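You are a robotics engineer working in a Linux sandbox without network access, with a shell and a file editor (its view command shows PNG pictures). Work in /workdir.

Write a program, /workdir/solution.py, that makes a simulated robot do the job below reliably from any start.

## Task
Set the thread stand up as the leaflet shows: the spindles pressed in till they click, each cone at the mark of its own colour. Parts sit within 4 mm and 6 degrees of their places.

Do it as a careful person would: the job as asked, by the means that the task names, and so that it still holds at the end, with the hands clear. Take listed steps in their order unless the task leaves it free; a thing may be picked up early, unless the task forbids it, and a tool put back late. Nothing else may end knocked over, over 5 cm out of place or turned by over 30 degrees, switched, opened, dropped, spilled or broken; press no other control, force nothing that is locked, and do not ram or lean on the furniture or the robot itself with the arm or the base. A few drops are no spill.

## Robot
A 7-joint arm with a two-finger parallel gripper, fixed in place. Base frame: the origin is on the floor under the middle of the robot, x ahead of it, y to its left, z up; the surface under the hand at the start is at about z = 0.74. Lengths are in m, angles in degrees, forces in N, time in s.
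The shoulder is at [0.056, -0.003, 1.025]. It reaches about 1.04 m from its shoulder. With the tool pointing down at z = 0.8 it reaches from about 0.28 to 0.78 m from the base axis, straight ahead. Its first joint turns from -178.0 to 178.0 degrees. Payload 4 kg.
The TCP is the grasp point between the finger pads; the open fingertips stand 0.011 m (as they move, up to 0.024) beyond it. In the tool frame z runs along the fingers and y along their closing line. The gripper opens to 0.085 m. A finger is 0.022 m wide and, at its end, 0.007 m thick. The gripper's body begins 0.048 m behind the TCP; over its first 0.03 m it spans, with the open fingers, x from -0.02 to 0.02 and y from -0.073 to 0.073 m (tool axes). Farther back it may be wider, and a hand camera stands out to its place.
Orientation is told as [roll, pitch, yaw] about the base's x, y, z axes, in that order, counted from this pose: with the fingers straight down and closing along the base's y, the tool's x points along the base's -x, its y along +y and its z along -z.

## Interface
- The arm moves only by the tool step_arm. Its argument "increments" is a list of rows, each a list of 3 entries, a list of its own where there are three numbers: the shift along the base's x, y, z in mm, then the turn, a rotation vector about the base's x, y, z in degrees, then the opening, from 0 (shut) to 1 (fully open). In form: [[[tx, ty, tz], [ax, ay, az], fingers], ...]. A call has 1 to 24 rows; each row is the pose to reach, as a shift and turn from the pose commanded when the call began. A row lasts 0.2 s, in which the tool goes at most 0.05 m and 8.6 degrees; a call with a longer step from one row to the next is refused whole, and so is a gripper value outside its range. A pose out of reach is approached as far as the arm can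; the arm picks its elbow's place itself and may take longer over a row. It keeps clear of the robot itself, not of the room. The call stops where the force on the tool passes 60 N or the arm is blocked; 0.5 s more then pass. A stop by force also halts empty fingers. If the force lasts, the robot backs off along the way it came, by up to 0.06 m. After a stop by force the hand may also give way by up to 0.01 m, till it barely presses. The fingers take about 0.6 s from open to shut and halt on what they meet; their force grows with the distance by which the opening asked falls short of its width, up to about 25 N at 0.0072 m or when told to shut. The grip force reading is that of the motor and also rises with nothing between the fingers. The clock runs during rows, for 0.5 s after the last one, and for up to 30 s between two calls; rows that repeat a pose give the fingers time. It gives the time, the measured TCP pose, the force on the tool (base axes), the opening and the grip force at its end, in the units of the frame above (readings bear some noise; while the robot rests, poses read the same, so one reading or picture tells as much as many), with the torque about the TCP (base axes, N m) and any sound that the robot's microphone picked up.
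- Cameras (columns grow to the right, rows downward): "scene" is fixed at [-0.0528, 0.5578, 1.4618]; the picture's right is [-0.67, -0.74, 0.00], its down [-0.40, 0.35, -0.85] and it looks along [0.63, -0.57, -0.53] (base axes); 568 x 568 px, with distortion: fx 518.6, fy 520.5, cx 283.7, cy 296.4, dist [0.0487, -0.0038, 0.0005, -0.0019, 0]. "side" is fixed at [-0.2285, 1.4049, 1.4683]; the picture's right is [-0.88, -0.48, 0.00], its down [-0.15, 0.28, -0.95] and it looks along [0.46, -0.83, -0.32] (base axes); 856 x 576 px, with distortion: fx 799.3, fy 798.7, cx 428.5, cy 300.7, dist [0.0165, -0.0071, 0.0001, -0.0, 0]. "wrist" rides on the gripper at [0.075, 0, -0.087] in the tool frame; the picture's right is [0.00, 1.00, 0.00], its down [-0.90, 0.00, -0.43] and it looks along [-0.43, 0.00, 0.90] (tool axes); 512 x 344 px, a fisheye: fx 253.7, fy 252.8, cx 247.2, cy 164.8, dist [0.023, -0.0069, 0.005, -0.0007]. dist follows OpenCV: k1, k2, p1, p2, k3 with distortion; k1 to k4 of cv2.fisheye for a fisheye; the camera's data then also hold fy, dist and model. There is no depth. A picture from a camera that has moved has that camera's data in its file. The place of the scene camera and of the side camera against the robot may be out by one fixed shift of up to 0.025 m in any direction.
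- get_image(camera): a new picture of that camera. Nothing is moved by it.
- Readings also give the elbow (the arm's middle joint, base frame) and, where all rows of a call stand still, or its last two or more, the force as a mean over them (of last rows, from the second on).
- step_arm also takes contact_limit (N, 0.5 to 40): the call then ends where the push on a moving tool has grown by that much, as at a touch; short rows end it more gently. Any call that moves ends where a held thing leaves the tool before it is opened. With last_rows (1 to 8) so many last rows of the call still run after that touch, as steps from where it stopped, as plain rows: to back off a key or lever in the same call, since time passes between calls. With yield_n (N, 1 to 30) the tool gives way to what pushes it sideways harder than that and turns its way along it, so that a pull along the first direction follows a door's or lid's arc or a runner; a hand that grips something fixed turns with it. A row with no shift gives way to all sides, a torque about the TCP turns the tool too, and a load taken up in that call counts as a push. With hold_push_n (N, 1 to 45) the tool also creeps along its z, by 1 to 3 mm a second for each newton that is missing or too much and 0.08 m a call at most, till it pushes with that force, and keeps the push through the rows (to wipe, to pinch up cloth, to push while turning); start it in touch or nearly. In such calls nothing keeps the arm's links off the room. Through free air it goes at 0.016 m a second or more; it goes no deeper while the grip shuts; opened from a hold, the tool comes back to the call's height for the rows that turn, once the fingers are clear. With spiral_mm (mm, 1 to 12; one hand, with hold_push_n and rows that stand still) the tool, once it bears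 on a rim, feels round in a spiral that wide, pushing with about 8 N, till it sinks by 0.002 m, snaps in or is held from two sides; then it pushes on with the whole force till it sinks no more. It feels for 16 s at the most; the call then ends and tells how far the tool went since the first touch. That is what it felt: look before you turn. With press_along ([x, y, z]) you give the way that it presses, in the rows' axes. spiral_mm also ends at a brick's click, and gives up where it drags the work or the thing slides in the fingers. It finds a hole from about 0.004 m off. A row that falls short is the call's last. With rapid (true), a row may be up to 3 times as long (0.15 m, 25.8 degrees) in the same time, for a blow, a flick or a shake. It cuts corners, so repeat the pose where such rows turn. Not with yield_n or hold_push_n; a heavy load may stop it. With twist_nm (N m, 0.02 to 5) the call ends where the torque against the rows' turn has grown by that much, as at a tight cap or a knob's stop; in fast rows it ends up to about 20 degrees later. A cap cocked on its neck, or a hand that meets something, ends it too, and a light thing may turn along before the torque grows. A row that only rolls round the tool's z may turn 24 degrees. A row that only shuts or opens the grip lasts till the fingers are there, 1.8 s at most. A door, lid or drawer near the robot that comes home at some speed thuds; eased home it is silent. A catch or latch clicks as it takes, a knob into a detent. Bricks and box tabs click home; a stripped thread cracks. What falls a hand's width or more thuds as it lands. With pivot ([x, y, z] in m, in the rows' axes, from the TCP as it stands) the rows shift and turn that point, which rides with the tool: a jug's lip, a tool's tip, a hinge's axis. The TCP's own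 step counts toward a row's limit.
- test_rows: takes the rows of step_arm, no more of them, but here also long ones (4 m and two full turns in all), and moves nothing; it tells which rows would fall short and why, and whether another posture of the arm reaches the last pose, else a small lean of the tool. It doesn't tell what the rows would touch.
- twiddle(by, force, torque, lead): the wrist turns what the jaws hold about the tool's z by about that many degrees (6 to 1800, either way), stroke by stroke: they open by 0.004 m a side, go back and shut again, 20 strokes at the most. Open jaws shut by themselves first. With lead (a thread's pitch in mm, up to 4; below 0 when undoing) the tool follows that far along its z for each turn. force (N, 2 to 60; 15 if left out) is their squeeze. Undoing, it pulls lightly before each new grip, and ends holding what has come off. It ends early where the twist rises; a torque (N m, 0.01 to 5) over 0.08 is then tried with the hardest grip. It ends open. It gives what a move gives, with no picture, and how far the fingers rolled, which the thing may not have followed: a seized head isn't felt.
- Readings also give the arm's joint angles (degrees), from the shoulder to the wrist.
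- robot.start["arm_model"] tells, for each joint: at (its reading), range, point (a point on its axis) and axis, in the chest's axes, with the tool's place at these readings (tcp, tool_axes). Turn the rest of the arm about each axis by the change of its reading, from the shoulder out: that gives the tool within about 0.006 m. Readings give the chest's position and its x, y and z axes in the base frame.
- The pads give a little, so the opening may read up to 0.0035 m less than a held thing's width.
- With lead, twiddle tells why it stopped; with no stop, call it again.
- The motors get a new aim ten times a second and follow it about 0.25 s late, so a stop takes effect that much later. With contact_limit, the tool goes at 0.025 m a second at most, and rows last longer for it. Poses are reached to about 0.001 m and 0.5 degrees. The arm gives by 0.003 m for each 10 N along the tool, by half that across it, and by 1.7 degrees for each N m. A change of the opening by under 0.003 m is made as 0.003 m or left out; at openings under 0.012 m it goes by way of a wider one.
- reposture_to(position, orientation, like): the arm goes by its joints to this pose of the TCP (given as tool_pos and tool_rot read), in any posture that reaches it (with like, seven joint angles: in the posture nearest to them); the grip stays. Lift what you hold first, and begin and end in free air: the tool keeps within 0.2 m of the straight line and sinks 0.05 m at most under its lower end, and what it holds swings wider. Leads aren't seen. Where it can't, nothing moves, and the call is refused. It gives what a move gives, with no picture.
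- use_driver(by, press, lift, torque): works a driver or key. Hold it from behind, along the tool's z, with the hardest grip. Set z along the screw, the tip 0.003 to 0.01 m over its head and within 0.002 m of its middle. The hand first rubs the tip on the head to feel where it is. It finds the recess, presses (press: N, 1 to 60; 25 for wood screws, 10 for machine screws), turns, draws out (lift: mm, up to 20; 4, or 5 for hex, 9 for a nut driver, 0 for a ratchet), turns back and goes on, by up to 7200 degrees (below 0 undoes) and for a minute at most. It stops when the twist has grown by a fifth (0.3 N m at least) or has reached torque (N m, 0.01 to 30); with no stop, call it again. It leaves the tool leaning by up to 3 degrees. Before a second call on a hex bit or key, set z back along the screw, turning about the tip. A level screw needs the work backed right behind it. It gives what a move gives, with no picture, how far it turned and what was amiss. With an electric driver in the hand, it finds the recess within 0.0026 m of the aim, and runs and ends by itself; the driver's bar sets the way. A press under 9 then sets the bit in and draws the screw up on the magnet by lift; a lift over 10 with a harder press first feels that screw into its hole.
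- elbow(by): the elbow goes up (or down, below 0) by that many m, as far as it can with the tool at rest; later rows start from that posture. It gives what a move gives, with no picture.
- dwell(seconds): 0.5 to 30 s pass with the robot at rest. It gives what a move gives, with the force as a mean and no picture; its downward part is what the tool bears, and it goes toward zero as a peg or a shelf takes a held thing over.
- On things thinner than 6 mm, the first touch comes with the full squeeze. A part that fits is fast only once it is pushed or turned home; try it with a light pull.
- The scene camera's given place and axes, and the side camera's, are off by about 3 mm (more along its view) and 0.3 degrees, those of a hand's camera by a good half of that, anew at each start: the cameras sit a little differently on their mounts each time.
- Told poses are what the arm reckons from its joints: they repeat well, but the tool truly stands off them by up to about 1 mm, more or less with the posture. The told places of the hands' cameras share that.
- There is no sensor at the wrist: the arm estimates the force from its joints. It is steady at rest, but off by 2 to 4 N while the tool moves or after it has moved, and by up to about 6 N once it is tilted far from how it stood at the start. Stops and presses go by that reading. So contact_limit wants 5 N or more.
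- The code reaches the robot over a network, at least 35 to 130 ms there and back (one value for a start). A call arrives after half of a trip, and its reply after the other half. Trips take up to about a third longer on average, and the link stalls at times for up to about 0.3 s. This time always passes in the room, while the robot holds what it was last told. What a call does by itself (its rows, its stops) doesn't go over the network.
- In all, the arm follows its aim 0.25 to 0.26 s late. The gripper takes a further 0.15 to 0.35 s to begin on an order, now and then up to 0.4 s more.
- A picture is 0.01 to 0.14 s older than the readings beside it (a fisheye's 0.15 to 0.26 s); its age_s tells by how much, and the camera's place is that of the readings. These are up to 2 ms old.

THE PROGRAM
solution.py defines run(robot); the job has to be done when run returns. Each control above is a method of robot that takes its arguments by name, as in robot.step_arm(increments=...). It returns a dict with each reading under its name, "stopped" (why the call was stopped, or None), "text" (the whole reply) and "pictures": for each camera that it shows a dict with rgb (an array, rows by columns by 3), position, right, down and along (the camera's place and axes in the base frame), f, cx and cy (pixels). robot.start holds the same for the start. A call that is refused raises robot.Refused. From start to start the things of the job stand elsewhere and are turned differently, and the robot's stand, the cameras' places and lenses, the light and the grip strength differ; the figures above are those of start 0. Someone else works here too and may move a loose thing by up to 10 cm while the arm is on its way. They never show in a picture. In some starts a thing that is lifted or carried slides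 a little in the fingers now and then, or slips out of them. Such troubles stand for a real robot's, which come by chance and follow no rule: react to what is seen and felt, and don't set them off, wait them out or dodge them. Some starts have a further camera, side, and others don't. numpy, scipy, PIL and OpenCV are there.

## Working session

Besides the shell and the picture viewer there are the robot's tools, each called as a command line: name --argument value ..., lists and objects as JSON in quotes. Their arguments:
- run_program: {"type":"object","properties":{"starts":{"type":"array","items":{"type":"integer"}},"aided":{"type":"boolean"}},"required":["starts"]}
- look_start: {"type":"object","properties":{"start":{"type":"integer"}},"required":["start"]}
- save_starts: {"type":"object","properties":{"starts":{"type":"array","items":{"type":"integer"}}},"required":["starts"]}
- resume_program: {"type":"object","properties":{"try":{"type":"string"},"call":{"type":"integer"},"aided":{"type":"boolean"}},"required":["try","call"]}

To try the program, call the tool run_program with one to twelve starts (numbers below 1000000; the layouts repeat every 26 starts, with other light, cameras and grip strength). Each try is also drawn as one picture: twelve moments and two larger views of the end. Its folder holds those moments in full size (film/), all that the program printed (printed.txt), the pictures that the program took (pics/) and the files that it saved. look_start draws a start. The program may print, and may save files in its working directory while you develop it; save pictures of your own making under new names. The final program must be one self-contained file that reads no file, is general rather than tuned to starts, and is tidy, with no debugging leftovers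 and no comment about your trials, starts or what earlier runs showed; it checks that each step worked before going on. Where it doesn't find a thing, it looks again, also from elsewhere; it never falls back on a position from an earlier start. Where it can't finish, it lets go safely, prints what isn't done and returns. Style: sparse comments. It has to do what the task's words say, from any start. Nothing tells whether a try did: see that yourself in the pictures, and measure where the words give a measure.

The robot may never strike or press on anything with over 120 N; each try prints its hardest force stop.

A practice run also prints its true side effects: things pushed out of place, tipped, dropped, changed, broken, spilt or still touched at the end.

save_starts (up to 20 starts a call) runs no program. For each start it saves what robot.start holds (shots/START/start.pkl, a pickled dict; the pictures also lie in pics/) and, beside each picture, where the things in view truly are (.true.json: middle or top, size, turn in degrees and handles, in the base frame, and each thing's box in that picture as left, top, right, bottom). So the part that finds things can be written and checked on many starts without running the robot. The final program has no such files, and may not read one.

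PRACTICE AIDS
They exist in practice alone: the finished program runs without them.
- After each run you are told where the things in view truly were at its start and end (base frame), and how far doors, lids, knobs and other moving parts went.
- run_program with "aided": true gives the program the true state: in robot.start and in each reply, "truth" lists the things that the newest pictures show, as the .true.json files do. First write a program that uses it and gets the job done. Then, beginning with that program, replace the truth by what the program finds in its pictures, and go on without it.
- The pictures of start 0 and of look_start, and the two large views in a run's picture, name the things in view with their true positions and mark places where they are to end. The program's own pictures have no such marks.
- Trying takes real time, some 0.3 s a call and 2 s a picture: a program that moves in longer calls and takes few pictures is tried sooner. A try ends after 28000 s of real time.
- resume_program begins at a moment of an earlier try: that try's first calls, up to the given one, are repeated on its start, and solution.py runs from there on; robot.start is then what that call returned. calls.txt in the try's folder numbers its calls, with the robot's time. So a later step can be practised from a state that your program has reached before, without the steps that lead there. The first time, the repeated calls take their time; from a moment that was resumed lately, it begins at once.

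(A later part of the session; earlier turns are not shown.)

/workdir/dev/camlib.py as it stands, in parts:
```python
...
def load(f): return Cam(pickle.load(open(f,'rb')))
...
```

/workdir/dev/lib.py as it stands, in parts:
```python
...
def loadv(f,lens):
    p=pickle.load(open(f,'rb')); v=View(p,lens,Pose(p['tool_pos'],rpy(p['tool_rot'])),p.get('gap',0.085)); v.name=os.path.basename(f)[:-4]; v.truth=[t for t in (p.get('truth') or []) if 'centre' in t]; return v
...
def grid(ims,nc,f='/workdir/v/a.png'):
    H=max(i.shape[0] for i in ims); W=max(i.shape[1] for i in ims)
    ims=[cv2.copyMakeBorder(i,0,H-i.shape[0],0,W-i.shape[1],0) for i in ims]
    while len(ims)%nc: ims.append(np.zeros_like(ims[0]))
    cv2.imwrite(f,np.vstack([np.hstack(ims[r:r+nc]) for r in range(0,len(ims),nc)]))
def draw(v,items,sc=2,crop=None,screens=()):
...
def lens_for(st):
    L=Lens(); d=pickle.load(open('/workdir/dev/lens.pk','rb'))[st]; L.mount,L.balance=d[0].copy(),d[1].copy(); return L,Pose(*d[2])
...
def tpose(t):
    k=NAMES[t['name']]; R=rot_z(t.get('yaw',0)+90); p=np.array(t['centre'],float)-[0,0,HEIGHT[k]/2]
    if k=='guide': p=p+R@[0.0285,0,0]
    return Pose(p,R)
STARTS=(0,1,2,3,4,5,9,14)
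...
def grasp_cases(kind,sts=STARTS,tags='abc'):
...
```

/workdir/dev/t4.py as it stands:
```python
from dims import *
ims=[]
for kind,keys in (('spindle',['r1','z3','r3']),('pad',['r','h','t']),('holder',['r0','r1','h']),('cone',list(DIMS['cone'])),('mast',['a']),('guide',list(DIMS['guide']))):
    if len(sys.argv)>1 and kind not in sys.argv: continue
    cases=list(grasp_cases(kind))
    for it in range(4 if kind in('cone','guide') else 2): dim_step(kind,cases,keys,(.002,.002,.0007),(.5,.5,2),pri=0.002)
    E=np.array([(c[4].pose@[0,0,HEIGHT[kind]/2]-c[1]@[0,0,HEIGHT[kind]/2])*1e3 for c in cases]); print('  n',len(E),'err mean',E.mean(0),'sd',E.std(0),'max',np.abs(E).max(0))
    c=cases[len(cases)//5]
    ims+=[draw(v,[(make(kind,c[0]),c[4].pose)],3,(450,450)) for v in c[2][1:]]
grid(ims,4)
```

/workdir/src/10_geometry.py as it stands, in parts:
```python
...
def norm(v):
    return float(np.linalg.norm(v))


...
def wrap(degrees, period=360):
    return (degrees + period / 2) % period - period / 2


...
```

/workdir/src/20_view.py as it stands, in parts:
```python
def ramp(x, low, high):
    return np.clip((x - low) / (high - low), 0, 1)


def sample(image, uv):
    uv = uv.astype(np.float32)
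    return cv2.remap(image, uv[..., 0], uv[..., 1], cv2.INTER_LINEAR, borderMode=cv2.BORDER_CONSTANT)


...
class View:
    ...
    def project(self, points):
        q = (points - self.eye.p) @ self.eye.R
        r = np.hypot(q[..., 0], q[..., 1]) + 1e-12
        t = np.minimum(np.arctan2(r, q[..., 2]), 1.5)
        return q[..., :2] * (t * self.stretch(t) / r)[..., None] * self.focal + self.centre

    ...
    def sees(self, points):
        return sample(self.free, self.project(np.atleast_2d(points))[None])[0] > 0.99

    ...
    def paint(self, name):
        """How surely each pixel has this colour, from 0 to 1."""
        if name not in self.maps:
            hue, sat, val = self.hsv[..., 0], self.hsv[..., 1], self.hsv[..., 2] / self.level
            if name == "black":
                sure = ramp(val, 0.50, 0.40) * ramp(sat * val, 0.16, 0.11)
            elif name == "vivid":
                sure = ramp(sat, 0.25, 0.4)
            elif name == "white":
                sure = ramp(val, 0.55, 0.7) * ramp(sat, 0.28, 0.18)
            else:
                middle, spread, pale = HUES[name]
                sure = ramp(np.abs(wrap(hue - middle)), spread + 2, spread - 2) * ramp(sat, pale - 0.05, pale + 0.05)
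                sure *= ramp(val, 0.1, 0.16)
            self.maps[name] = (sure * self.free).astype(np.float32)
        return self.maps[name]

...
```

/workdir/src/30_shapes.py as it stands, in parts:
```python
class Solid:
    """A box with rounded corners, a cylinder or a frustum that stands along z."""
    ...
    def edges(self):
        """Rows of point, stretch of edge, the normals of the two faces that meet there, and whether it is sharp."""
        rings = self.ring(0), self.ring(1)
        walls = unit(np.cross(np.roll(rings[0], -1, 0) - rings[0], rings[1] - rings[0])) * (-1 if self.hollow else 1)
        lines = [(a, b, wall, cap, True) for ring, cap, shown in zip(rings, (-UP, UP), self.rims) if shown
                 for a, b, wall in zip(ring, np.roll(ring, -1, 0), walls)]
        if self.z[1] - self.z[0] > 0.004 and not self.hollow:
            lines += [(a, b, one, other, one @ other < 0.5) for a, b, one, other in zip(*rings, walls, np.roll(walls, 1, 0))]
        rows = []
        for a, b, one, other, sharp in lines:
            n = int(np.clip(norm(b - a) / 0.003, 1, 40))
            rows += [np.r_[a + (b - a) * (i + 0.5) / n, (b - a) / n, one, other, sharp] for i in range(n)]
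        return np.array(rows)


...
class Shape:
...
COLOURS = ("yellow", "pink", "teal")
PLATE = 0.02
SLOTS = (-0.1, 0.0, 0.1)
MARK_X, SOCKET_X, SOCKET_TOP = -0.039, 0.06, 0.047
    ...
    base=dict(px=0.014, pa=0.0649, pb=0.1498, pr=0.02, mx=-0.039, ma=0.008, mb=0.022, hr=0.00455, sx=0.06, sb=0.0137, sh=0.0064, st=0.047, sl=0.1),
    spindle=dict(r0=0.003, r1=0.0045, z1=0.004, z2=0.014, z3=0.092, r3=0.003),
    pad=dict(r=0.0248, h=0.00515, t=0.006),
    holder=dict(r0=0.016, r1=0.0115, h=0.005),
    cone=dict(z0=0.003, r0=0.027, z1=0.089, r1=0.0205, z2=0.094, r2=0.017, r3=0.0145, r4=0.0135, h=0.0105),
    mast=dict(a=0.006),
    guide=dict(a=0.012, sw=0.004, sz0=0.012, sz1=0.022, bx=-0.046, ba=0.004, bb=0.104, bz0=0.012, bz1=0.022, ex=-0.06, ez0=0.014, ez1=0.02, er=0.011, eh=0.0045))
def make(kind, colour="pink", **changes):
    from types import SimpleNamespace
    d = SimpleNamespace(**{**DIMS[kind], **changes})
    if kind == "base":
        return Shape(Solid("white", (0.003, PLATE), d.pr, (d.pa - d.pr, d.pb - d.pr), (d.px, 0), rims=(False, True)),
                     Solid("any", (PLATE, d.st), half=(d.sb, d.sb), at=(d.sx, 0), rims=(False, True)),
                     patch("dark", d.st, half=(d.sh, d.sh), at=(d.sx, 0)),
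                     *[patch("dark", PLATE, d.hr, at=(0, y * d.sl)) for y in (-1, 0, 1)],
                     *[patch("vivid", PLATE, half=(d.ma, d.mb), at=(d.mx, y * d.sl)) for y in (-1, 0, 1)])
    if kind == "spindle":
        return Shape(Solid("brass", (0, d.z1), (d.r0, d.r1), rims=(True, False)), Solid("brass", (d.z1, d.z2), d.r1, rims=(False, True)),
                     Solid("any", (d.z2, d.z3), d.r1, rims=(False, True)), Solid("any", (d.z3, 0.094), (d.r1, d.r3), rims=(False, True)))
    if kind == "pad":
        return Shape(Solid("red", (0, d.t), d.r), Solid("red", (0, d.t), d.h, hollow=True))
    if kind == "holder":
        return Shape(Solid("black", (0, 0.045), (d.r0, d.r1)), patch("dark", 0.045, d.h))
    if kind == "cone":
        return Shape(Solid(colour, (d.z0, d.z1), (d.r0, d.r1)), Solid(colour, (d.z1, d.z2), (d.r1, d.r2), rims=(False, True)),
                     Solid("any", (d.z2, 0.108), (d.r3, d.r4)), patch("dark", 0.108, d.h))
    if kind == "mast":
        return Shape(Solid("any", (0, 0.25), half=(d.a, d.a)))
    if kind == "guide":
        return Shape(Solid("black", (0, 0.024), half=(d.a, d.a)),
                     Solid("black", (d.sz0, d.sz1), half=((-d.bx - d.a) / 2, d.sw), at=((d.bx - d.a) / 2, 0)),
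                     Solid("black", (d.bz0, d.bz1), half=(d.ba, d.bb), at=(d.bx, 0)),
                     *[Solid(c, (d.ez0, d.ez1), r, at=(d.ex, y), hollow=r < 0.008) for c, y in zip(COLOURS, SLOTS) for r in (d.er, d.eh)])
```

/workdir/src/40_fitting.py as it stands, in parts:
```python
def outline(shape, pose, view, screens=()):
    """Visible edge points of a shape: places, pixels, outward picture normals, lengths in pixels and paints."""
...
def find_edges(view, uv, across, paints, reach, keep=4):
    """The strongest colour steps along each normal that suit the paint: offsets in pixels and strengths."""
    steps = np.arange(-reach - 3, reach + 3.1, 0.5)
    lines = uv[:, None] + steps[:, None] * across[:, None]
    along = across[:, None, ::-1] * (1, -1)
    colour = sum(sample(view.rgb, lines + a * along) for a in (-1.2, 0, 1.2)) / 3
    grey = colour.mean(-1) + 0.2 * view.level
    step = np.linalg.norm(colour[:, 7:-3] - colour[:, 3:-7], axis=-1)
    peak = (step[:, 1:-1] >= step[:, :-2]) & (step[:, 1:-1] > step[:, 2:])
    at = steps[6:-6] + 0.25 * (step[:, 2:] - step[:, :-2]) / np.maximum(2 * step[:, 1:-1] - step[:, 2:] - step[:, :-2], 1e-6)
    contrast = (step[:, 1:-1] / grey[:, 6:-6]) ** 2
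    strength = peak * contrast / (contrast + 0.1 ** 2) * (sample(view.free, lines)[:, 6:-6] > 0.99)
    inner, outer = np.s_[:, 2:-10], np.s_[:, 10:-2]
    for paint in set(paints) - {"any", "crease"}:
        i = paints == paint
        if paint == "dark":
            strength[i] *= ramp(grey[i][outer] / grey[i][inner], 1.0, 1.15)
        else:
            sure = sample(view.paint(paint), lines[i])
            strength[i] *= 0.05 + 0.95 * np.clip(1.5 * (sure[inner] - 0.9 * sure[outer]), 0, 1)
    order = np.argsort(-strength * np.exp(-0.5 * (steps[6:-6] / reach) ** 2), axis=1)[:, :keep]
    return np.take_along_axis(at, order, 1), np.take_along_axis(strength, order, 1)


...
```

View /workdir/v/a.png

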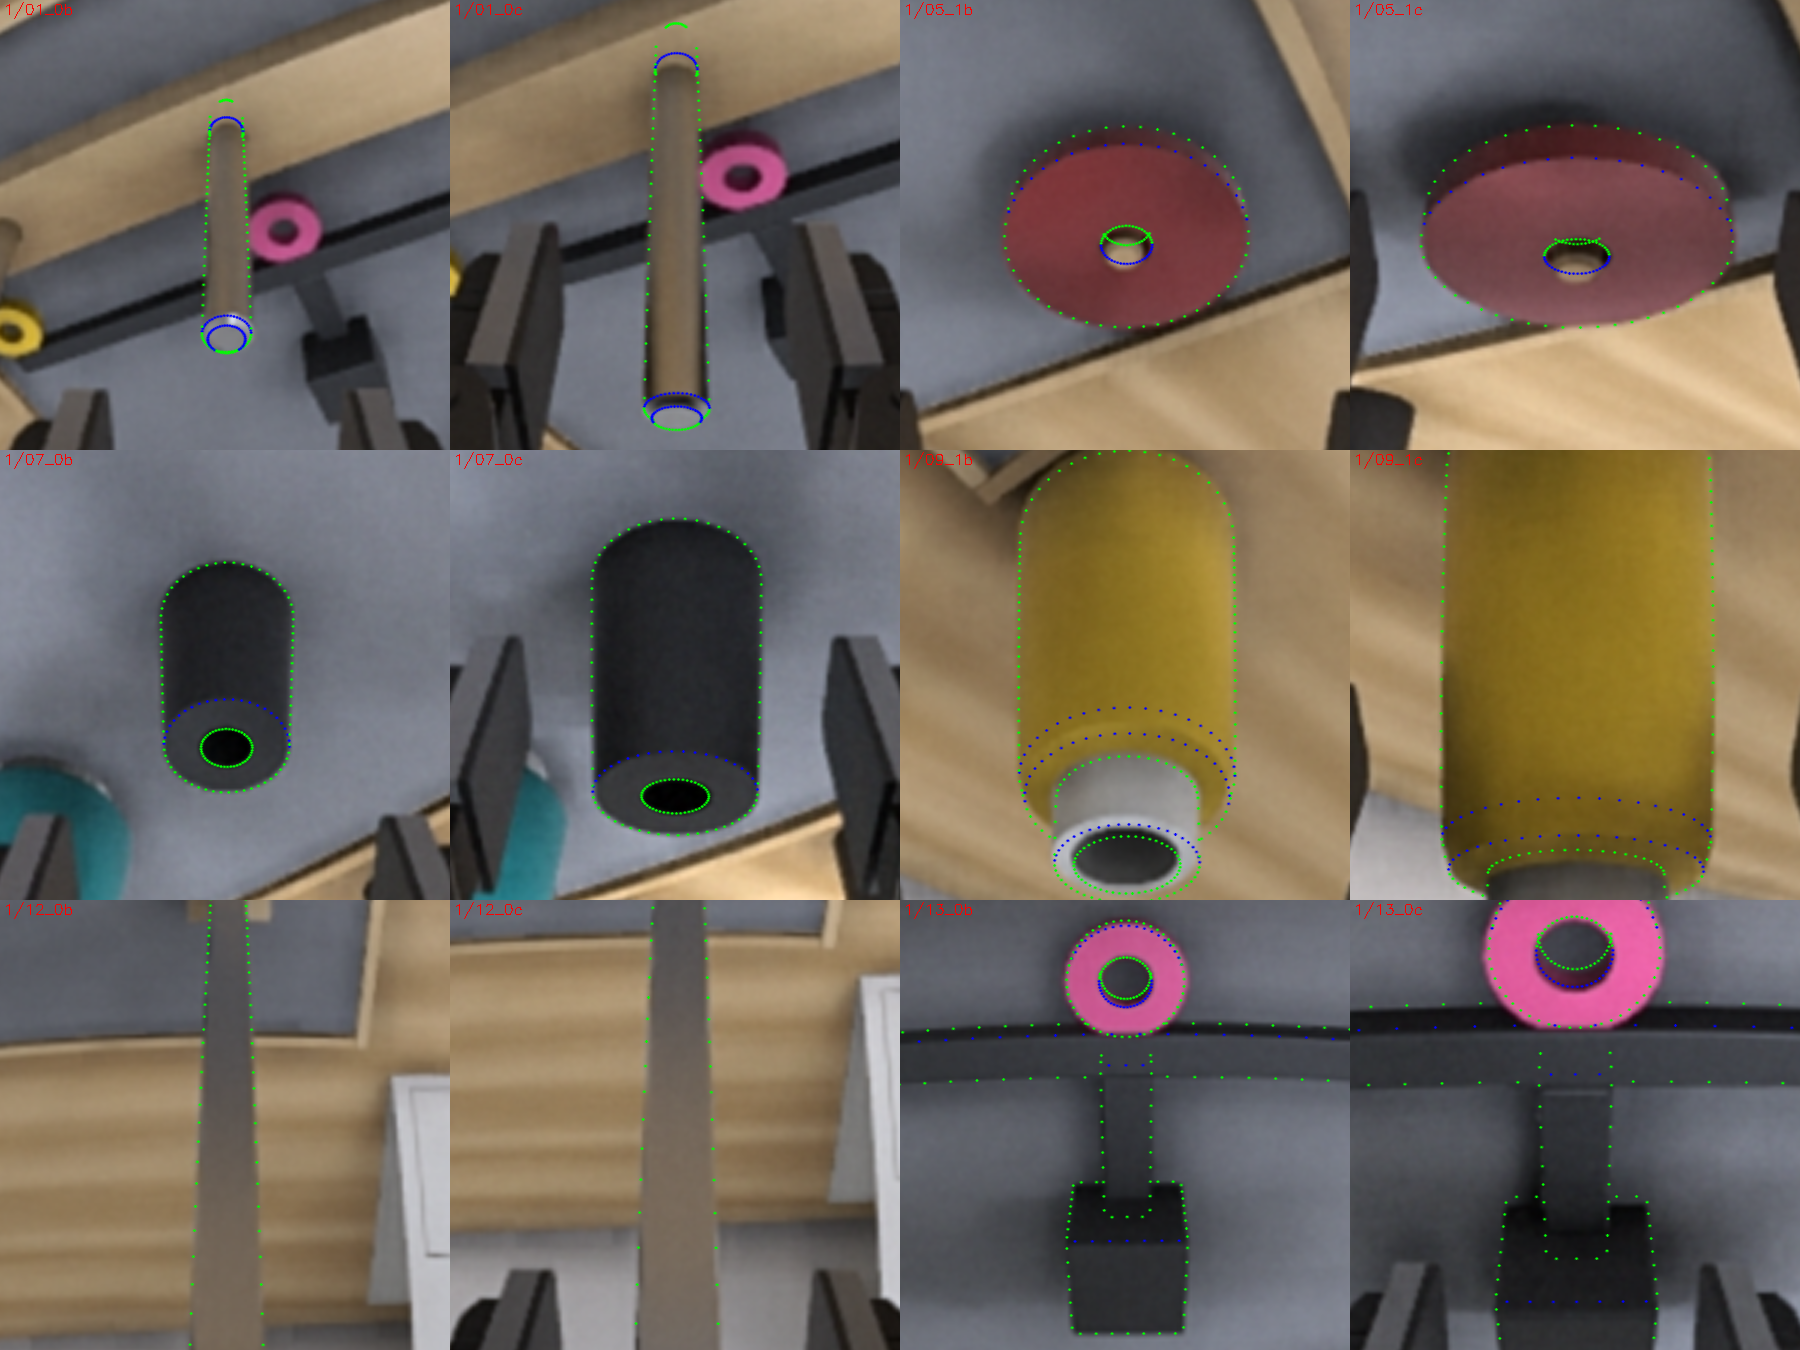

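```bash
cd /workdir && python - <<'E'
import re
f='/workdir/src/30_shapes.py'; s=open(f).read()
s=s.replace("spindle=dict(r0=0.003, r1=0.0045, z1=0.004, z2=0.014, z3=0.092, r3=0.003)","spindle=dict(r0=0.003, r1=0.0044, z1=0.004, z2=0.014, z3=0.0926, r3=0.0033)")
s=s.replace("r=0.0248, h=0.00515","r=0.0248, h=0.0052").replace("r0=0.016, r1=0.0115, h=0.005","r0=0.0157, r1=0.0119, h=0.0049").replace("mast=dict(a=0.006)","mast=dict(a=0.00585)")
s=re.sub(r"cone=dict\(.*\),","cone=dict(rf=0.0235, zf=0.008, z0=0.013, r0=0.0269, z1=0.091, r1=0.0193, z2=0.095, r2=0.0155, r3=0.0127, r4=0.012, h=0.0088),",s)
s=re.sub(r"guide=dict\(.*\)\)","guide=dict(a=0.012, sw=0.0048, sz1=0.008, bx=-0.045, ba=0.0045, bb=0.105, bz1=0.008, ex=-0.06, ez0=0.001, ez1=0.007, er=0.0108, eh=0.0048))",s)
s=s.replace('''Shape(Solid(colour, (d.z0, d.z1), (d.r0, d.r1)),''','''Shape(Solid("any", (0, d.zf), d.rf, rims=(True, False)), Solid(colour, (d.zf, d.z0), (d.rf + 0.0005, d.r0), rims=(True, False)), Solid(colour, (d.z0, d.z1), (d.r0, d.r1), rims=(True, True)),''')
s=s.replace("(d.sz0, d.sz1)","(0, d.sz1)").replace("(d.bz0, d.bz1)","(0, d.bz1)")
open(f,'w').write(s)
E
cd dev && python t4.py cone guide && cat > t5.py <<'E'
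from lib import *
from collections import defaultdict
S=defaultdict(list)
def add(k,v,P):
    P=P[v.sees(P)]
    if len(P): uv=np.round(v.project(P)).astype(int); h=v.hsv[uv[:,1],uv[:,0]].copy(); h[:,2]/=v.level; S[k].append(h)
for kind in ('pad','holder','cone','guide'):
    for col,g,V,L in grasp_cases(kind):
        sh=make(kind,col); f=Fit(sh,g,V,.002,.5)
        for v in V:
            P,uv,ac,ln,pa=outline(sh,f.pose,v)
            for p in set(pa)-{'any','crease','dark'}:
                q=np.round((uv-2.5*ac)[pa==p]).astype(int); h=v.hsv[q[:,1].clip(0,343),q[:,0].clip(0,511)].copy(); h[:,2]/=v.level; S[kind+':'+p].append(h)
for st in STARTS:
    L,b=lens_for(st)
    for n in ('sv1','sv2','cal0','cal1','cal3'):
        v=loadv(f'/workdir/runs/007_start{st}/{n}.pkl',L); R=np.random.rand(100,2)*2-1
        for c,y in zip(COLOURS,SLOTS): add('mark:'+c,v,b@np.c_[R*[.005,.018]+[MARK_X,y],np.full(100,PLATE)])
        add('plate',v,b@np.c_[R*[.01,.13]+[.02,0],np.full(100,PLATE)]); add('wood',v,b@np.c_[R*[.06,.13]+[-.13,0],np.full(100,0)])
    v=loadv(f'/workdir/runs/007_start{st}/sv3.pkl',L); t=[t for t in v.truth if t['name']=='cone tray']
    if t: add('tray',v,np.c_[R*.07+t[0]['centre'][:2],np.full(100,.746)])
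    for n in ('00_0e','01_0e','02_0d'):
        try: v=loadv(f'/workdir/runs/007_start{st}/{n}.pkl',L)
        except: continue
        T=[t for t in v.truth if t['name']=='spool spindle' and norm(t['centre']-v.tool.p)<0.05]
        if T: add('brass',v,tpose(T[0])@np.c_[R*0.001,np.linspace(.004,.01,100)])
for k,h in S.items():
    h=np.vstack(h); H=h[:,0]
    if 'red' in k or 'pink' in k: H=wrap(H)
    q=[3,15,50,85,97]; print(f'{k:14s}H',np.percentile(H,q).round(),'S',np.percentile(h[:,1],q).round(2),'V',np.percentile(h[:,2],q).round(2))
E
python t5.py
```

```text
cone sup [0.36 0.44 0.56 0.67] rf=23.52 zf=8.02 z0=12.55 r0=27.06 z1=91.49 r1=19.24 z2=95.73 r2=15.36 r3=12.93 r4=11.92 h=8.71
cone sup [0.37 0.46 0.59 0.71] rf=23.46 zf=7.94 z0=12.28 r0=27.18 z1=91.85 r1=19.16 z2=96.15 r2=14.97 r3=13.11 r4=11.87 h=8.73
cone sup [0.37 0.46 0.59 0.71] rf=23.00 zf=7.94 z0=12.50 r0=27.17 z1=92.24 r1=19.07 z2=96.38 r2=14.23 r3=13.19 r4=11.85 h=8.75
cone sup [0.38 0.47 0.6  0.71] rf=22.68 zf=7.94 z0=12.62 r0=27.19 z1=92.70 r1=18.95 z2=96.32 r2=13.43 r3=13.14 r4=11.85 h=8.75
  n 24 err mean [ 0.29  0.5  -0.18] sd [0.67 0.6  0.82] max [1.58 1.57 1.95]Traceback (most recent call last):
  File "/workdir/dev/t4.py", line 6, in <module>
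    for it in range(4 if kind in('cone','guide') else 2): dim_step(kind,cases,keys,(.002,.002,.0007),(.5,.5,2),pri=0.002)
                                                          ~~~~~~~~^^^^^^^^^^^^^^^^^^^^^^^^^^^^^^^^^^^^^^^^^^^^^^^^^^^^^^^
  File "/workdir/dev/dims.py", line 32, in dim_step
    H=(A.T*w)@A; b=(A.T*w)@r; H[n:,n:]+=np.diag(1/sp**2); b[n:]-=x0/sp**2
                              ^^^^^^^^^^^^^^^^^^^^^^^^^^
ValueError: operands could not be broadcast together with shapes (5,5) (6,6) (5,5) 
python3.13: can't open file '/workdir/dev/t5.py': [Errno 2] No such file or directory
```

View /workdir/v/a.png

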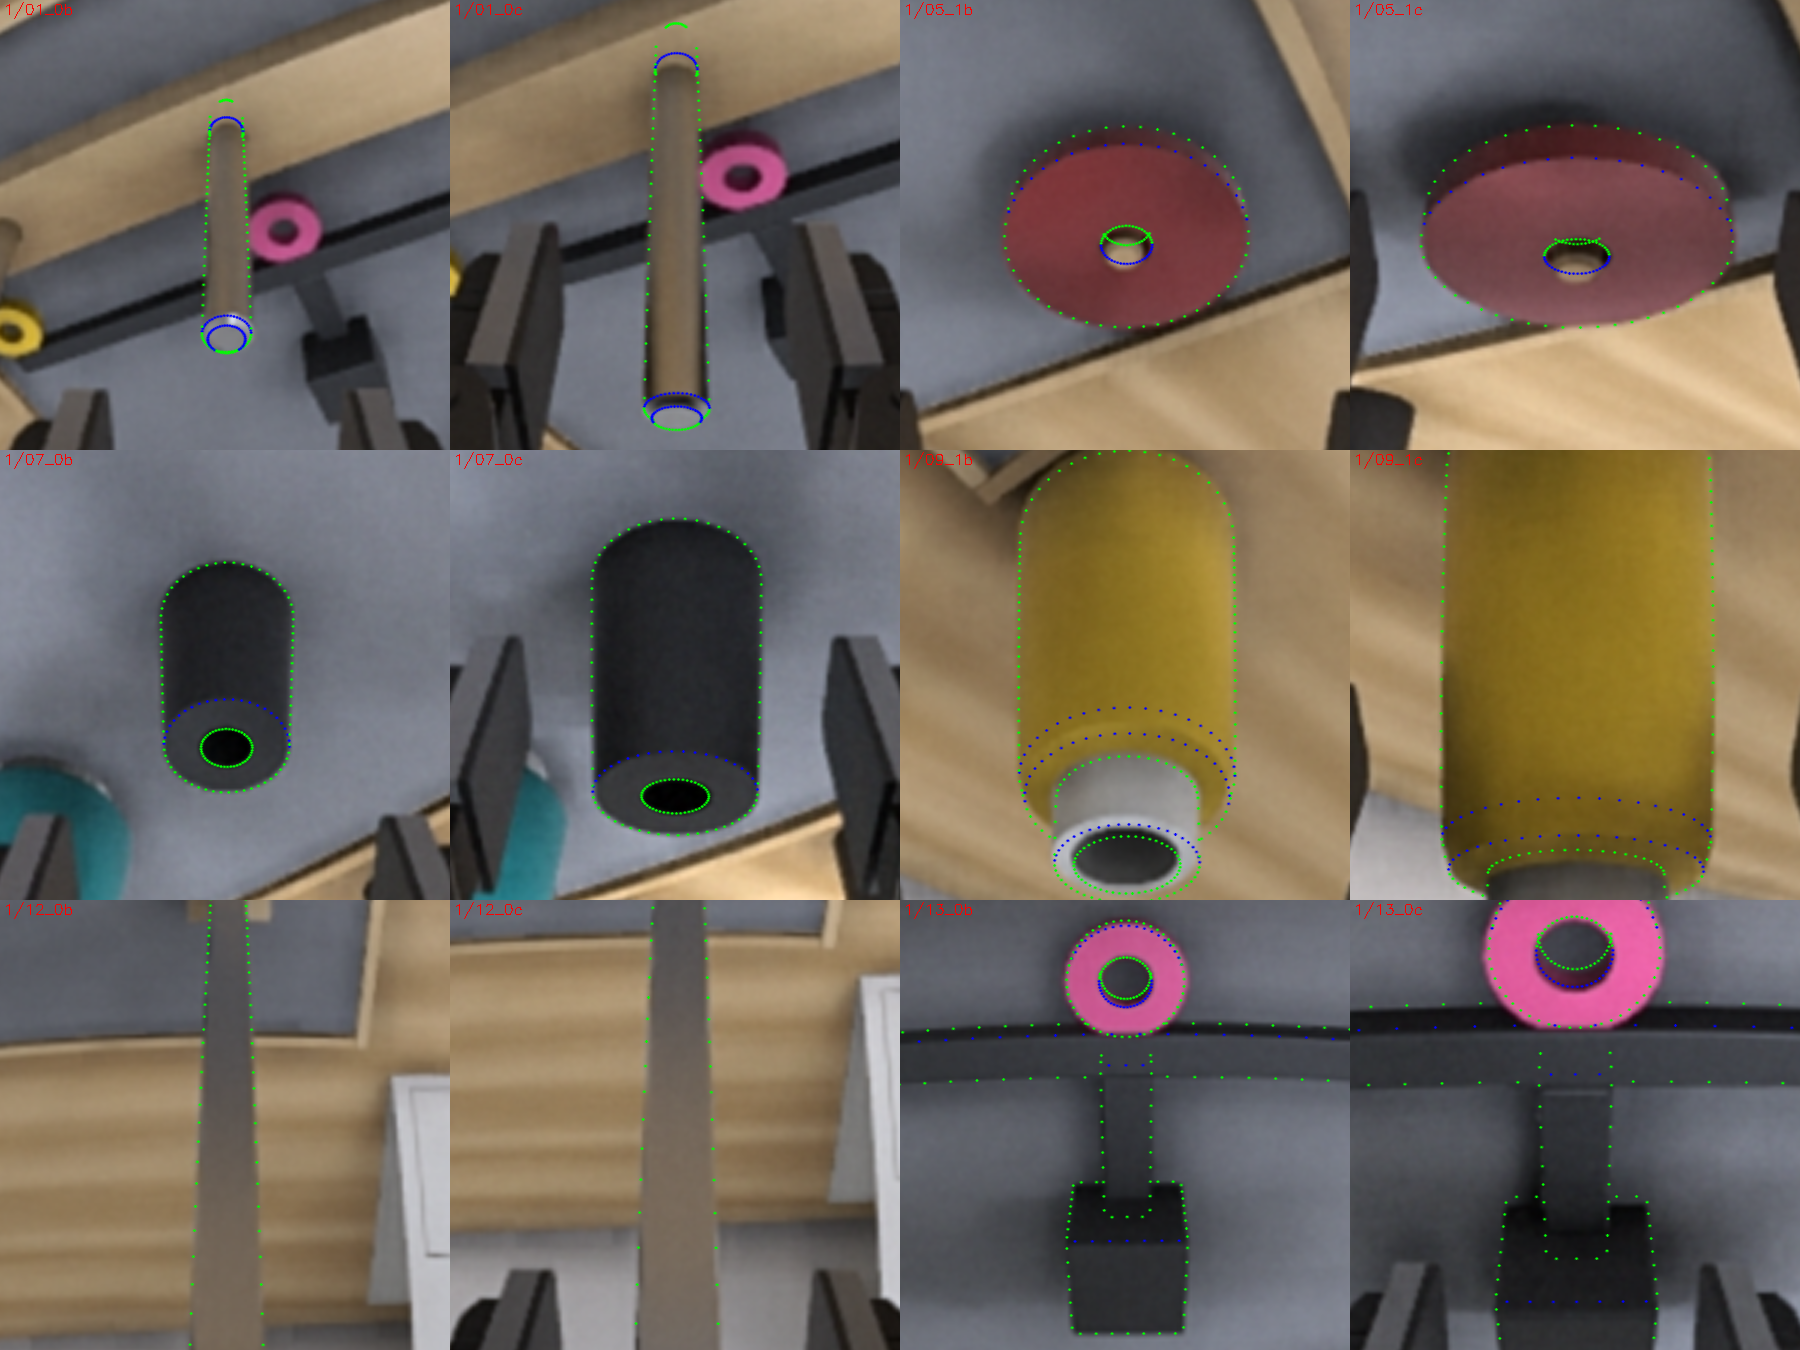

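```bash
cd /workdir && python - <<'E'
import re
f='/workdir/src/30_shapes.py'; s=open(f).read()
s=re.sub(r"cone=dict\(.*\),","cone=dict(rf=0.022, zf=0.008, z0=0.0126, r0=0.0272, z1=0.093, r1=0.0189, z2=0.0963, r2=0.0132, r3=0.0132, r4=0.0119, h=0.00875),",s)
s=s.replace("norm(b - a) / 0.003, 1, 40","norm(b - a) / 0.003 + 0.37, 1, 40")
open(f,'w').write(s)
E
cd dev && cat > t5.py <<'E'
from lib import *
from collections import defaultdict
S=defaultdict(list)
def add(k,v,P):
    P=P[v.sees(P)]
    if len(P): uv=np.round(v.project(P)).astype(int); h=v.hsv[uv[:,1],uv[:,0]].copy(); h[:,2]/=v.level; S[k].append(h)
for kind in ('pad','holder','cone','guide'):
    for col,g,V,L in grasp_cases(kind):
        sh=make(kind,col); f=Fit(sh,g,V,.002,.5)
        for v in V:
            P,uv,ac,ln,pa=outline(sh,f.pose,v)
            for p in set(pa)-{'any','crease','dark'}:
                q=np.round((uv-2.5*ac)[pa==p]).astype(int); h=v.hsv[q[:,1].clip(0,343),q[:,0].clip(0,511)].copy(); h[:,2]/=v.level; S[kind+':'+p].append(h)
for st in STARTS:
    L,b=lens_for(st)
    for n in ('sv1','sv2','cal0','cal1','cal3'):
        v=loadv(f'/workdir/runs/007_start{st}/{n}.pkl',L); R=np.random.rand(100,2)*2-1
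        for c,y in zip(COLOURS,SLOTS): add('mark:'+c,v,b@np.c_[R*[.005,.018]+[MARK_X,y],np.full(100,PLATE)])
        add('plate',v,b@np.c_[R*[.01,.13]+[.02,0],np.full(100,PLATE)]); add('wood',v,b@np.c_[R*[.06,.13]+[-.13,0],np.full(100,0)])
    v=loadv(f'/workdir/runs/007_start{st}/sv3.pkl',L); t=[t for t in v.truth if t['name']=='cone tray']
    if t: add('tray',v,np.c_[R*.07+t[0]['centre'][:2],np.full(100,.746)])
    for n in ('00_0e','01_0e','02_0d'):
        try: v=loadv(f'/workdir/runs/007_start{st}/{n}.pkl',L)
        except: continue
        T=[t for t in v.truth if t['name']=='spool spindle' and norm(t['centre']-v.tool.p)<0.05]
        if T: add('brass',v,tpose(T[0])@np.c_[R*0.001,np.linspace(.006,.014,100)])
for k,h in S.items():
    h=np.vstack(h); H=h[:,0]
    if 'red' in k or 'pink' in k: H=wrap(H)
    q=[3,15,50,85,97]; print(f'{k:14s}H',np.percentile(H,q).round(),'S',np.percentile(h[:,1],q).round(2),'V',np.percentile(h[:,2],q).round(2))
E
python t4.py cone guide; python t5.py
```

```text
cone sup [0.38 0.48 0.63 0.74] rf=21.53 zf=8.00 z0=13.36 r0=27.13 z1=93.44 r1=18.75 z2=96.09 r2=13.05 r3=13.03 r4=11.90 h=8.79
cone sup [0.39 0.48 0.63 0.75] rf=20.84 zf=8.00 z0=14.07 r0=27.04 z1=93.96 r1=18.61 z2=96.04 r2=13.03 r3=13.00 r4=11.92 h=8.81
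cone sup [0.39 0.48 0.63 0.75] rf=20.59 zf=8.00 z0=14.18 r0=27.05 z1=94.16 r1=18.55 z2=96.02 r2=13.03 r3=13.00 r4=11.92 h=8.80
cone sup [0.39 0.48 0.64 0.75] rf=20.46 zf=8.00 z0=14.18 r0=27.06 z1=94.21 r1=18.54 z2=96.01 r2=13.03 r3=13.00 r4=11.93 h=8.80
  n 24 err mean [-0.13  0.21 -0.19] sd [0.64 0.6  0.87] max [1.49 1.29 2.17]
guide sup [0.45 0.48 0.53 0.6 ] a=11.64 sw=4.89 sz1=8.02 bx=-43.45 ba=4.39 bb=105.23 bz1=7.19 ex=-57.87 ez0=0.31 ez1=6.29 er=10.78 eh=4.80
guide sup [0.49 0.53 0.57 0.68] a=11.63 sw=4.93 sz1=7.81 bx=-43.37 ba=4.38 bb=105.25 bz1=7.15 ex=-57.76 ez0=0.34 ez1=6.29 er=10.78 eh=4.82
guide sup [0.49 0.53 0.57 0.68] a=11.63 sw=4.96 sz1=7.60 bx=-43.38 ba=4.37 bb=105.26 bz1=7.15 ex=-57.76 ez0=0.34 ez1=6.29 er=10.78 eh=4.82
guide sup [0.49 0.53 0.57 0.68] a=11.63 sw=4.99 sz1=7.21 bx=-43.40 ba=4.37 bb=105.25 bz1=7.15 ex=-57.78 ez0=0.34 ez1=6.29 er=10.78 eh=4.83
  n 8 err mean [-1.03  0.44  0.36] sd [0.77 0.61 0.72] max [2.02 1.47 1.6 ]
pad:red       H [-9. -5. -3.  3. 32.] S [0.28 0.35 0.48 0.55 0.59] V [0.29 0.42 0.63 0.73 0.96]
holder:black  H [ 18.  28.  42. 245. 323.] S [0.02 0.05 0.12 0.34 0.46] V [0.13 0.19 0.27 0.34 0.38]
cone:yellow   H [39. 41. 43. 45. 51.] S [0.15 0.48 0.58 0.66 0.7 ] V [0.43 0.58 0.81 1.05 1.2 ]
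cone:pink     H [-33. -30. -26. -18. -15.] S [0.23 0.41 0.46 0.51 0.54] V [0.55 0.65 0.82 0.94 1.03]
cone:teal     H [175. 183. 187. 191. 194.] S [0.17 0.37 0.46 0.54 0.61] V [0.42 0.52 0.64 0.8  0.96]
guide:pink    H [-31. -30. -29. -27. -23.] S [0.46 0.52 0.56 0.58 0.61] V [0.38 0.79 1.09 1.37 1.47]
guide:yellow  H [43. 45. 46. 47. 47.] S [0.64 0.68 0.72 0.83 0.93] V [0.43 0.59 1.12 1.32 1.53]
guide:teal    H [181. 186. 187. 189. 190.] S [0.49 0.55 0.62 0.7  0.83] V [0.18 0.32 1.06 1.35 1.48]
guide:black   H [ 35. 195. 223. 249. 331.] S [0.02 0.04 0.08 0.12 0.24] V [0.09 0.16 0.29 0.42 0.55]
mark:yellow   H [47. 47. 48. 48. 51.] S [0.63 0.69 0.72 0.74 0.75] V [1.09 1.14 1.18 1.3  1.35]
mark:pink     H [-34. -33. -32. -30. -29.] S [0.5  0.52 0.54 0.55 0.57] V [0.85 1.03 1.09 1.2  1.28]
mark:teal     H [186. 187. 188. 188. 189.] S [0.58 0.65 0.67 0.69 0.7 ] V [0.85 0.88 0.92 1.   1.05]
plate         H [ 18.  53. 180. 241. 331.] S [0.   0.   0.01 0.02 0.03] V [0.8  0.97 1.1  1.27 1.34]
wood          H [32. 33. 35. 36. 37.] S [0.26 0.29 0.32 0.36 0.38] V [0.85 0.94 1.01 1.08 1.14]
tray          H [188. 220. 224. 229. 327.] S [0.08 0.1  0.12 0.13 0.56] V [0.31 0.62 0.73 0.8  0.87]
brass         H [  4.  29.  34.  40. 356.] S [0.12 0.17 0.32 0.59 0.75] V [0.63 0.67 0.73 0.78 0.81]
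```

```bash
cd /workdir && python - <<'E'
import re
f='/workdir/src/30_shapes.py'; s=open(f).read()
s=re.sub(r"cone=dict\(.*\),","cone=dict(rf=0.0205, zf=0.008, z0=0.0142, r0=0.0271, z1=0.0942, r1=0.0185, z2=0.096, r2=0.013, r3=0.013, r4=0.0119, h=0.0088),",s)
s=re.sub(r"guide=dict\(.*\)\)","guide=dict(a=0.0117, ay=0.0117, hz=0.024, sw=0.0049, sz1=0.0072, bx=-0.0434, ba=0.0044, bb=0.1052, bz1=0.0072, ex=-0.0578, ez0=0.0003, ez1=0.0063, er=0.0108, eh=0.0048))",s)
s=s.replace('Solid("black", (0, 0.024), half=(d.a, d.a))','Solid("black", (0, d.hz), half=(d.a, d.ay))')
open(f,'w').write(s)
f='/workdir/src/20_view.py'; s=open(f).read()
s=re.sub(r'HUES = \{.*?\}','HUES = {"teal": (185, 25, 0.25), "pink": (332, 17, 0.27), "red": (359, 13, 0.25), "yellow": (52, 13.5, 0.45),\n        "brass": (45, 11, 0.55)}',s,flags=re.S)
s=s.replace("spread + 2, spread - 2) * ramp(sat, pale - 0.05, pale + 0.05)","spread + 2.5, spread - 2.5) * ramp(sat, pale - 0.08, pale + 0.08)")
s=s.replace("sure = ramp(val, 0.50, 0.40) * ramp(sat * val, 0.16, 0.11)","sure = ramp(val, 0.55, 0.38) * ramp(sat * val, 0.17, 0.12)")
open(f,'w').write(s)
f='/workdir/src/40_fitting.py'; s=open(f).read()
a=s.index("    inner, outer = np.s_"); b=s.index("    order = np.argsort")
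s=s[:a]+'''    deep, inner, outer = np.s_[:, :-12], np.s_[:, 2:-10], np.s_[:, 10:-2]
    for paint in set(paints) - {"any", "crease"}:
        i = paints == paint
        if paint in ("dark", "black"):
            strength[i] *= ramp(grey[i][outer] / grey[i][inner], 1.0, 1.15)
        if paint != "dark":
            sure = sample(view.paint(paint), lines[i])
            lead = np.maximum(sure[deep], sure[inner]) - (0.3 if paint == "black" else 0.9) * sure[outer]
            strength[i] *= 0.05 + 0.95 * np.clip(1.5 * lead, 0, 1)
'''+s[b:]
open(f,'w').write(s)
E
cd dev && python t4.py cone guide pad holder | grep -B1 ' n ' ; cat > t6.py <<'E'
from lib import *
ims=[]
for st,ns in ((9,('03_0a','09_0e','12_0g','13_0e')),(0,('01_0d','01_0e','02_0d','02_0g','03_0e'))):
    L,b=lens_for(st)
    for n in ns:
        try: v=loadv(f'/workdir/runs/007_start{st}/{n}.pkl',L)
        except Exception as e: continue
        ims.append(draw(v,[],1))
        print(st,n,[(t['name'][-7:],t['centre'],t.get('tilt')) for t in v.truth if t['name'] in ('spool spindle','guide mast') and t.get('tilt',0)>10])
grid(ims,3,'/workdir/v/b.png')
E
python t6.py
```

```text
pad sup [0.61 0.69 0.71 0.76] r=24.86 h=5.20 t=5.91
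  n 36 err mean [-0.12  0.37  0.27] sd [0.63 0.64 0.66] max [1.4  1.74 1.33]
--
holder sup [0.72 0.77 0.87 0.91] r0=15.64 r1=11.90 h=4.87
  n 24 err mean [-0.39  0.28  0.55] sd [0.72 0.68 0.72] max [1.69 1.47 1.96]
--
cone sup [0.52 0.58 0.67 0.75] rf=20.37 zf=8.00 z0=14.21 r0=27.06 z1=94.22 r1=18.55 z2=96.03 r2=13.03 r3=13.01 r4=11.92 h=8.81
  n 24 err mean [-0.12  0.2  -0.23] sd [0.64 0.6  0.86] max [1.47 1.28 2.2 ]
--
guide sup [0.58 0.59 0.68 0.74] a=11.71 ay=11.75 hz=22.94 sw=5.39 sz1=8.57 bx=-44.04 ba=4.39 bb=105.11 bz1=7.11 ex=-58.33 ez0=0.14 ez1=6.12 er=10.81 eh=4.82
  n 8 err mean [-0.5   0.36  0.74] sd [0.74 0.52 0.73] max [1.48 1.03 1.99]
9 03_0a [('spindle', [0.557, 0.094, 0.745], 90)]
9 12_0g [('spindle', [0.556, -0.206, 0.745], 90), ('spindle', [0.554, -0.112, 0.745], 90), ('spindle', [0.557, 0.094, 0.744], 90)]
9 13_0e [('spindle', [0.556, -0.206, 0.745], 90), ('spindle', [0.554, -0.112, 0.745], 90), ('spindle', [0.557, 0.094, 0.744], 90)]
0 01_0d []
0 01_0e []
0 02_0d []
```

View /workdir/v/b.png

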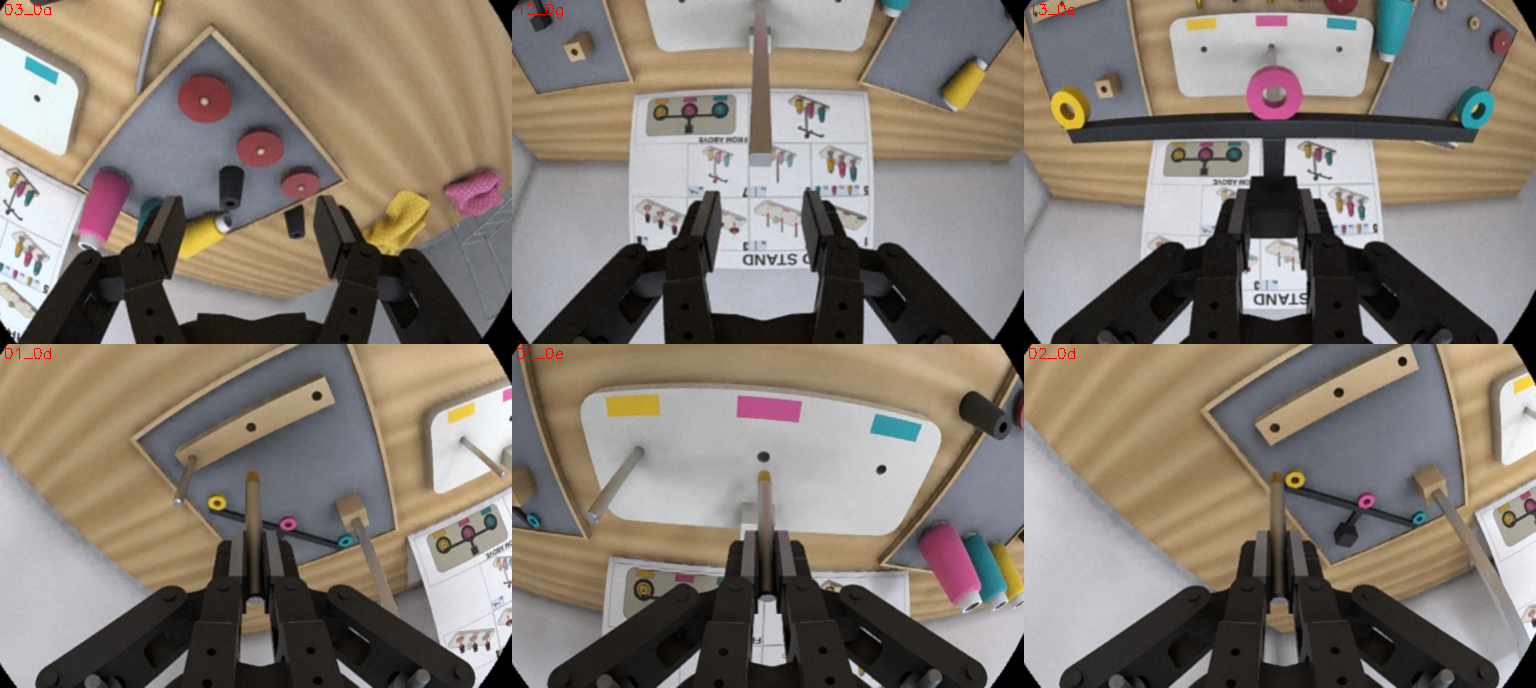

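```bash
cd /workdir && python - <<'E'
import pickle,glob,os
for st in (0,9):
  out=[]
  for f in sorted(glob.glob(f'runs/007_start{st}/*.pkl')):
    p=pickle.load(open(f,'rb')); T=[t for t in p['truth'] if 'centre' in t and t.get('tilt',0)>30 and t['name'] in('spool spindle','guide mast')]
    if T and p['rgb'].shape[0]==344: out.append(os.path.basename(f)[:-4]+':'+''.join(t['name'][6] for t in T))
  print(st,' '.join(out))
p=pickle.load(open('runs/007_start9/end.pkl','rb'))
for t in p['truth']:
    if 'centre' in t: print(t['name'],t['centre'],t.get('yaw'),t.get('tilt'))
E
grep -n "MOVED\|LOST" runs/007_*/log.txt | grep -v "felt pad" | grep -v start9 | cut -c1-200
```

```text
0 03_0a:s 03_0b:s 03_0c:s 03_0d:s 03_1a:s 03_2a:s 03_2b:s 03_2c:s 03_2d:s 04_0a:s 04_1a:s 04_1b:s 04_1c:s 04_1d:s 04_1e:s 04_1f:s 04_1g:s 05_0a:s 05_0b:s 05_0c:s 05_0d:s 05_0e:s 05_0f:s 05_0g:s 06_0a:s 06_0b:s 06_0c:s 06_0d:s 06_0e:s 06_0f:s 06_0g:s 07_0a:s 07_0b:s 07_0c:s 07_0d:s 07_0e:s 07_0f:s 07_0g:s 08_0a:s 08_0b:s 08_0c:s 08_0d:s 08_0e:s 08_0f:s 08_0g:s 09_0a:s 09_0b:s 09_0c:s 09_0d:s 09_0e:s 09_0f:s 09_0g:s 10_0a:s 10_0b:s 10_0c:s 10_0d:s 10_0e:s 10_0f:s 10_0g:s 11_0a:s 11_0b:s 11_0c:s 11_0d:s 11_0e:s 11_0f:s 11_0g:s 12_0a:s 12_0b:s 12_0c:s 12_0d:s 12_0e:s 12_0f:s 12_0g:s 12_0h:s 12_0i:s 13_0a:s 13_0b:s 13_0c:s 13_0d:s 13_0e:s 13_0f:s 13_0g:s 13_0h:s
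9 02_0g:s 03_0a:s 03_0b:s 03_0c:s 03_0d:s 03_1a:s 03_2a:s 03_2b:s 03_2c:s 03_2d:s 04_0a:s 04_1a:s 04_1b:s 04_1c:s 04_1d:s 04_1e:s 04_1f:s 04_1g:ss 05_0a:ss 05_0b:ss 05_0c:ss 05_0d:ss 05_0e:ss 05_0f:ss 05_0g:ss 06_0a:ss 06_0b:ss 06_0c:ss 06_0d:ss 06_0e:ss 06_0f:ss 06_0g:sss 07_0a:sss 07_0b:sss 07_0c:sss 07_0d:sss 07_0e:sss 07_0f:sss 07_0g:sss 08_0a:sss 08_0b:sss 08_0c:sss 08_0d:sss 08_0e:sss 08_0f:sss 08_0g:sss 10_0a:sss 10_0b:sss 10_0c:sss 10_0d:sss 10_0e:sss 10_0f:sss 10_0g:sss 11_0a:sss 11_0b:sss 11_0c:sss 11_0d:sss 11_0e:sss 11_0f:sss 11_0g:sss 12_0a:sss 12_0b:sss 12_0c:sss 12_0d:sss 12_0e:sss 12_0f:sss 12_0g:sss 12_0h:sss 12_0i:sss 13_0a:sss 13_0b:sss 13_0c:sss 13_0d:sss 13_0e:sss 13_0f:sss 13_0g:msss 13_0h:msss
guide mast [0.503, -0.12, 0.788] -77.0 80
thread guide [0.379, -0.15, 0.781] -79.0 82
felt pad [0.597, 0.319, 0.758] -102.0 0
cone holder [0.549, -0.007, 0.757] 113.0 104
teal thread cone [0.619, 0.077, 0.763] 95.0 96
felt pad [0.588, 0.0, 0.743] -126.0 0
cone holder [0.502, -0.029, 0.753] 106.0 95
pink thread cone [0.525, -0.063, 0.762] -107.0 95
felt pad [0.582, -0.042, 0.764] 119.0 90
cone holder [0.572, -0.154, 0.753] -45.0 95
yellow thread cone [0.764, 0.274, 0.769] 54.0 96
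spool spindle [0.556, -0.206, 0.745] -88.0 90
spool spindle [0.554, -0.112, 0.745] -78.0 90
spool spindle [0.557, 0.094, 0.744] 104.0 90
thread stand base [0.678, -0.1, 0.763] -90.0 0
spindle tray [0.643, -0.439, 0.76] -91.0 0
runs/007_start0/log.txt:66:!!LOST spool spindle [ 0.531 -0.254  0.746] 92 tool [ 0.5199 -0.3198  0.9327]
runs/007_start1/log.txt:222:!!LOST yellow thread cone [0.794 0.291 0.794] 0 tool [0.789  0.2913 0.9726]
runs/007_start2/log.txt:220:!!LOST yellow thread cone [0.754 0.256 0.8  ] 0 tool [0.7622 0.2632 0.9491]
```

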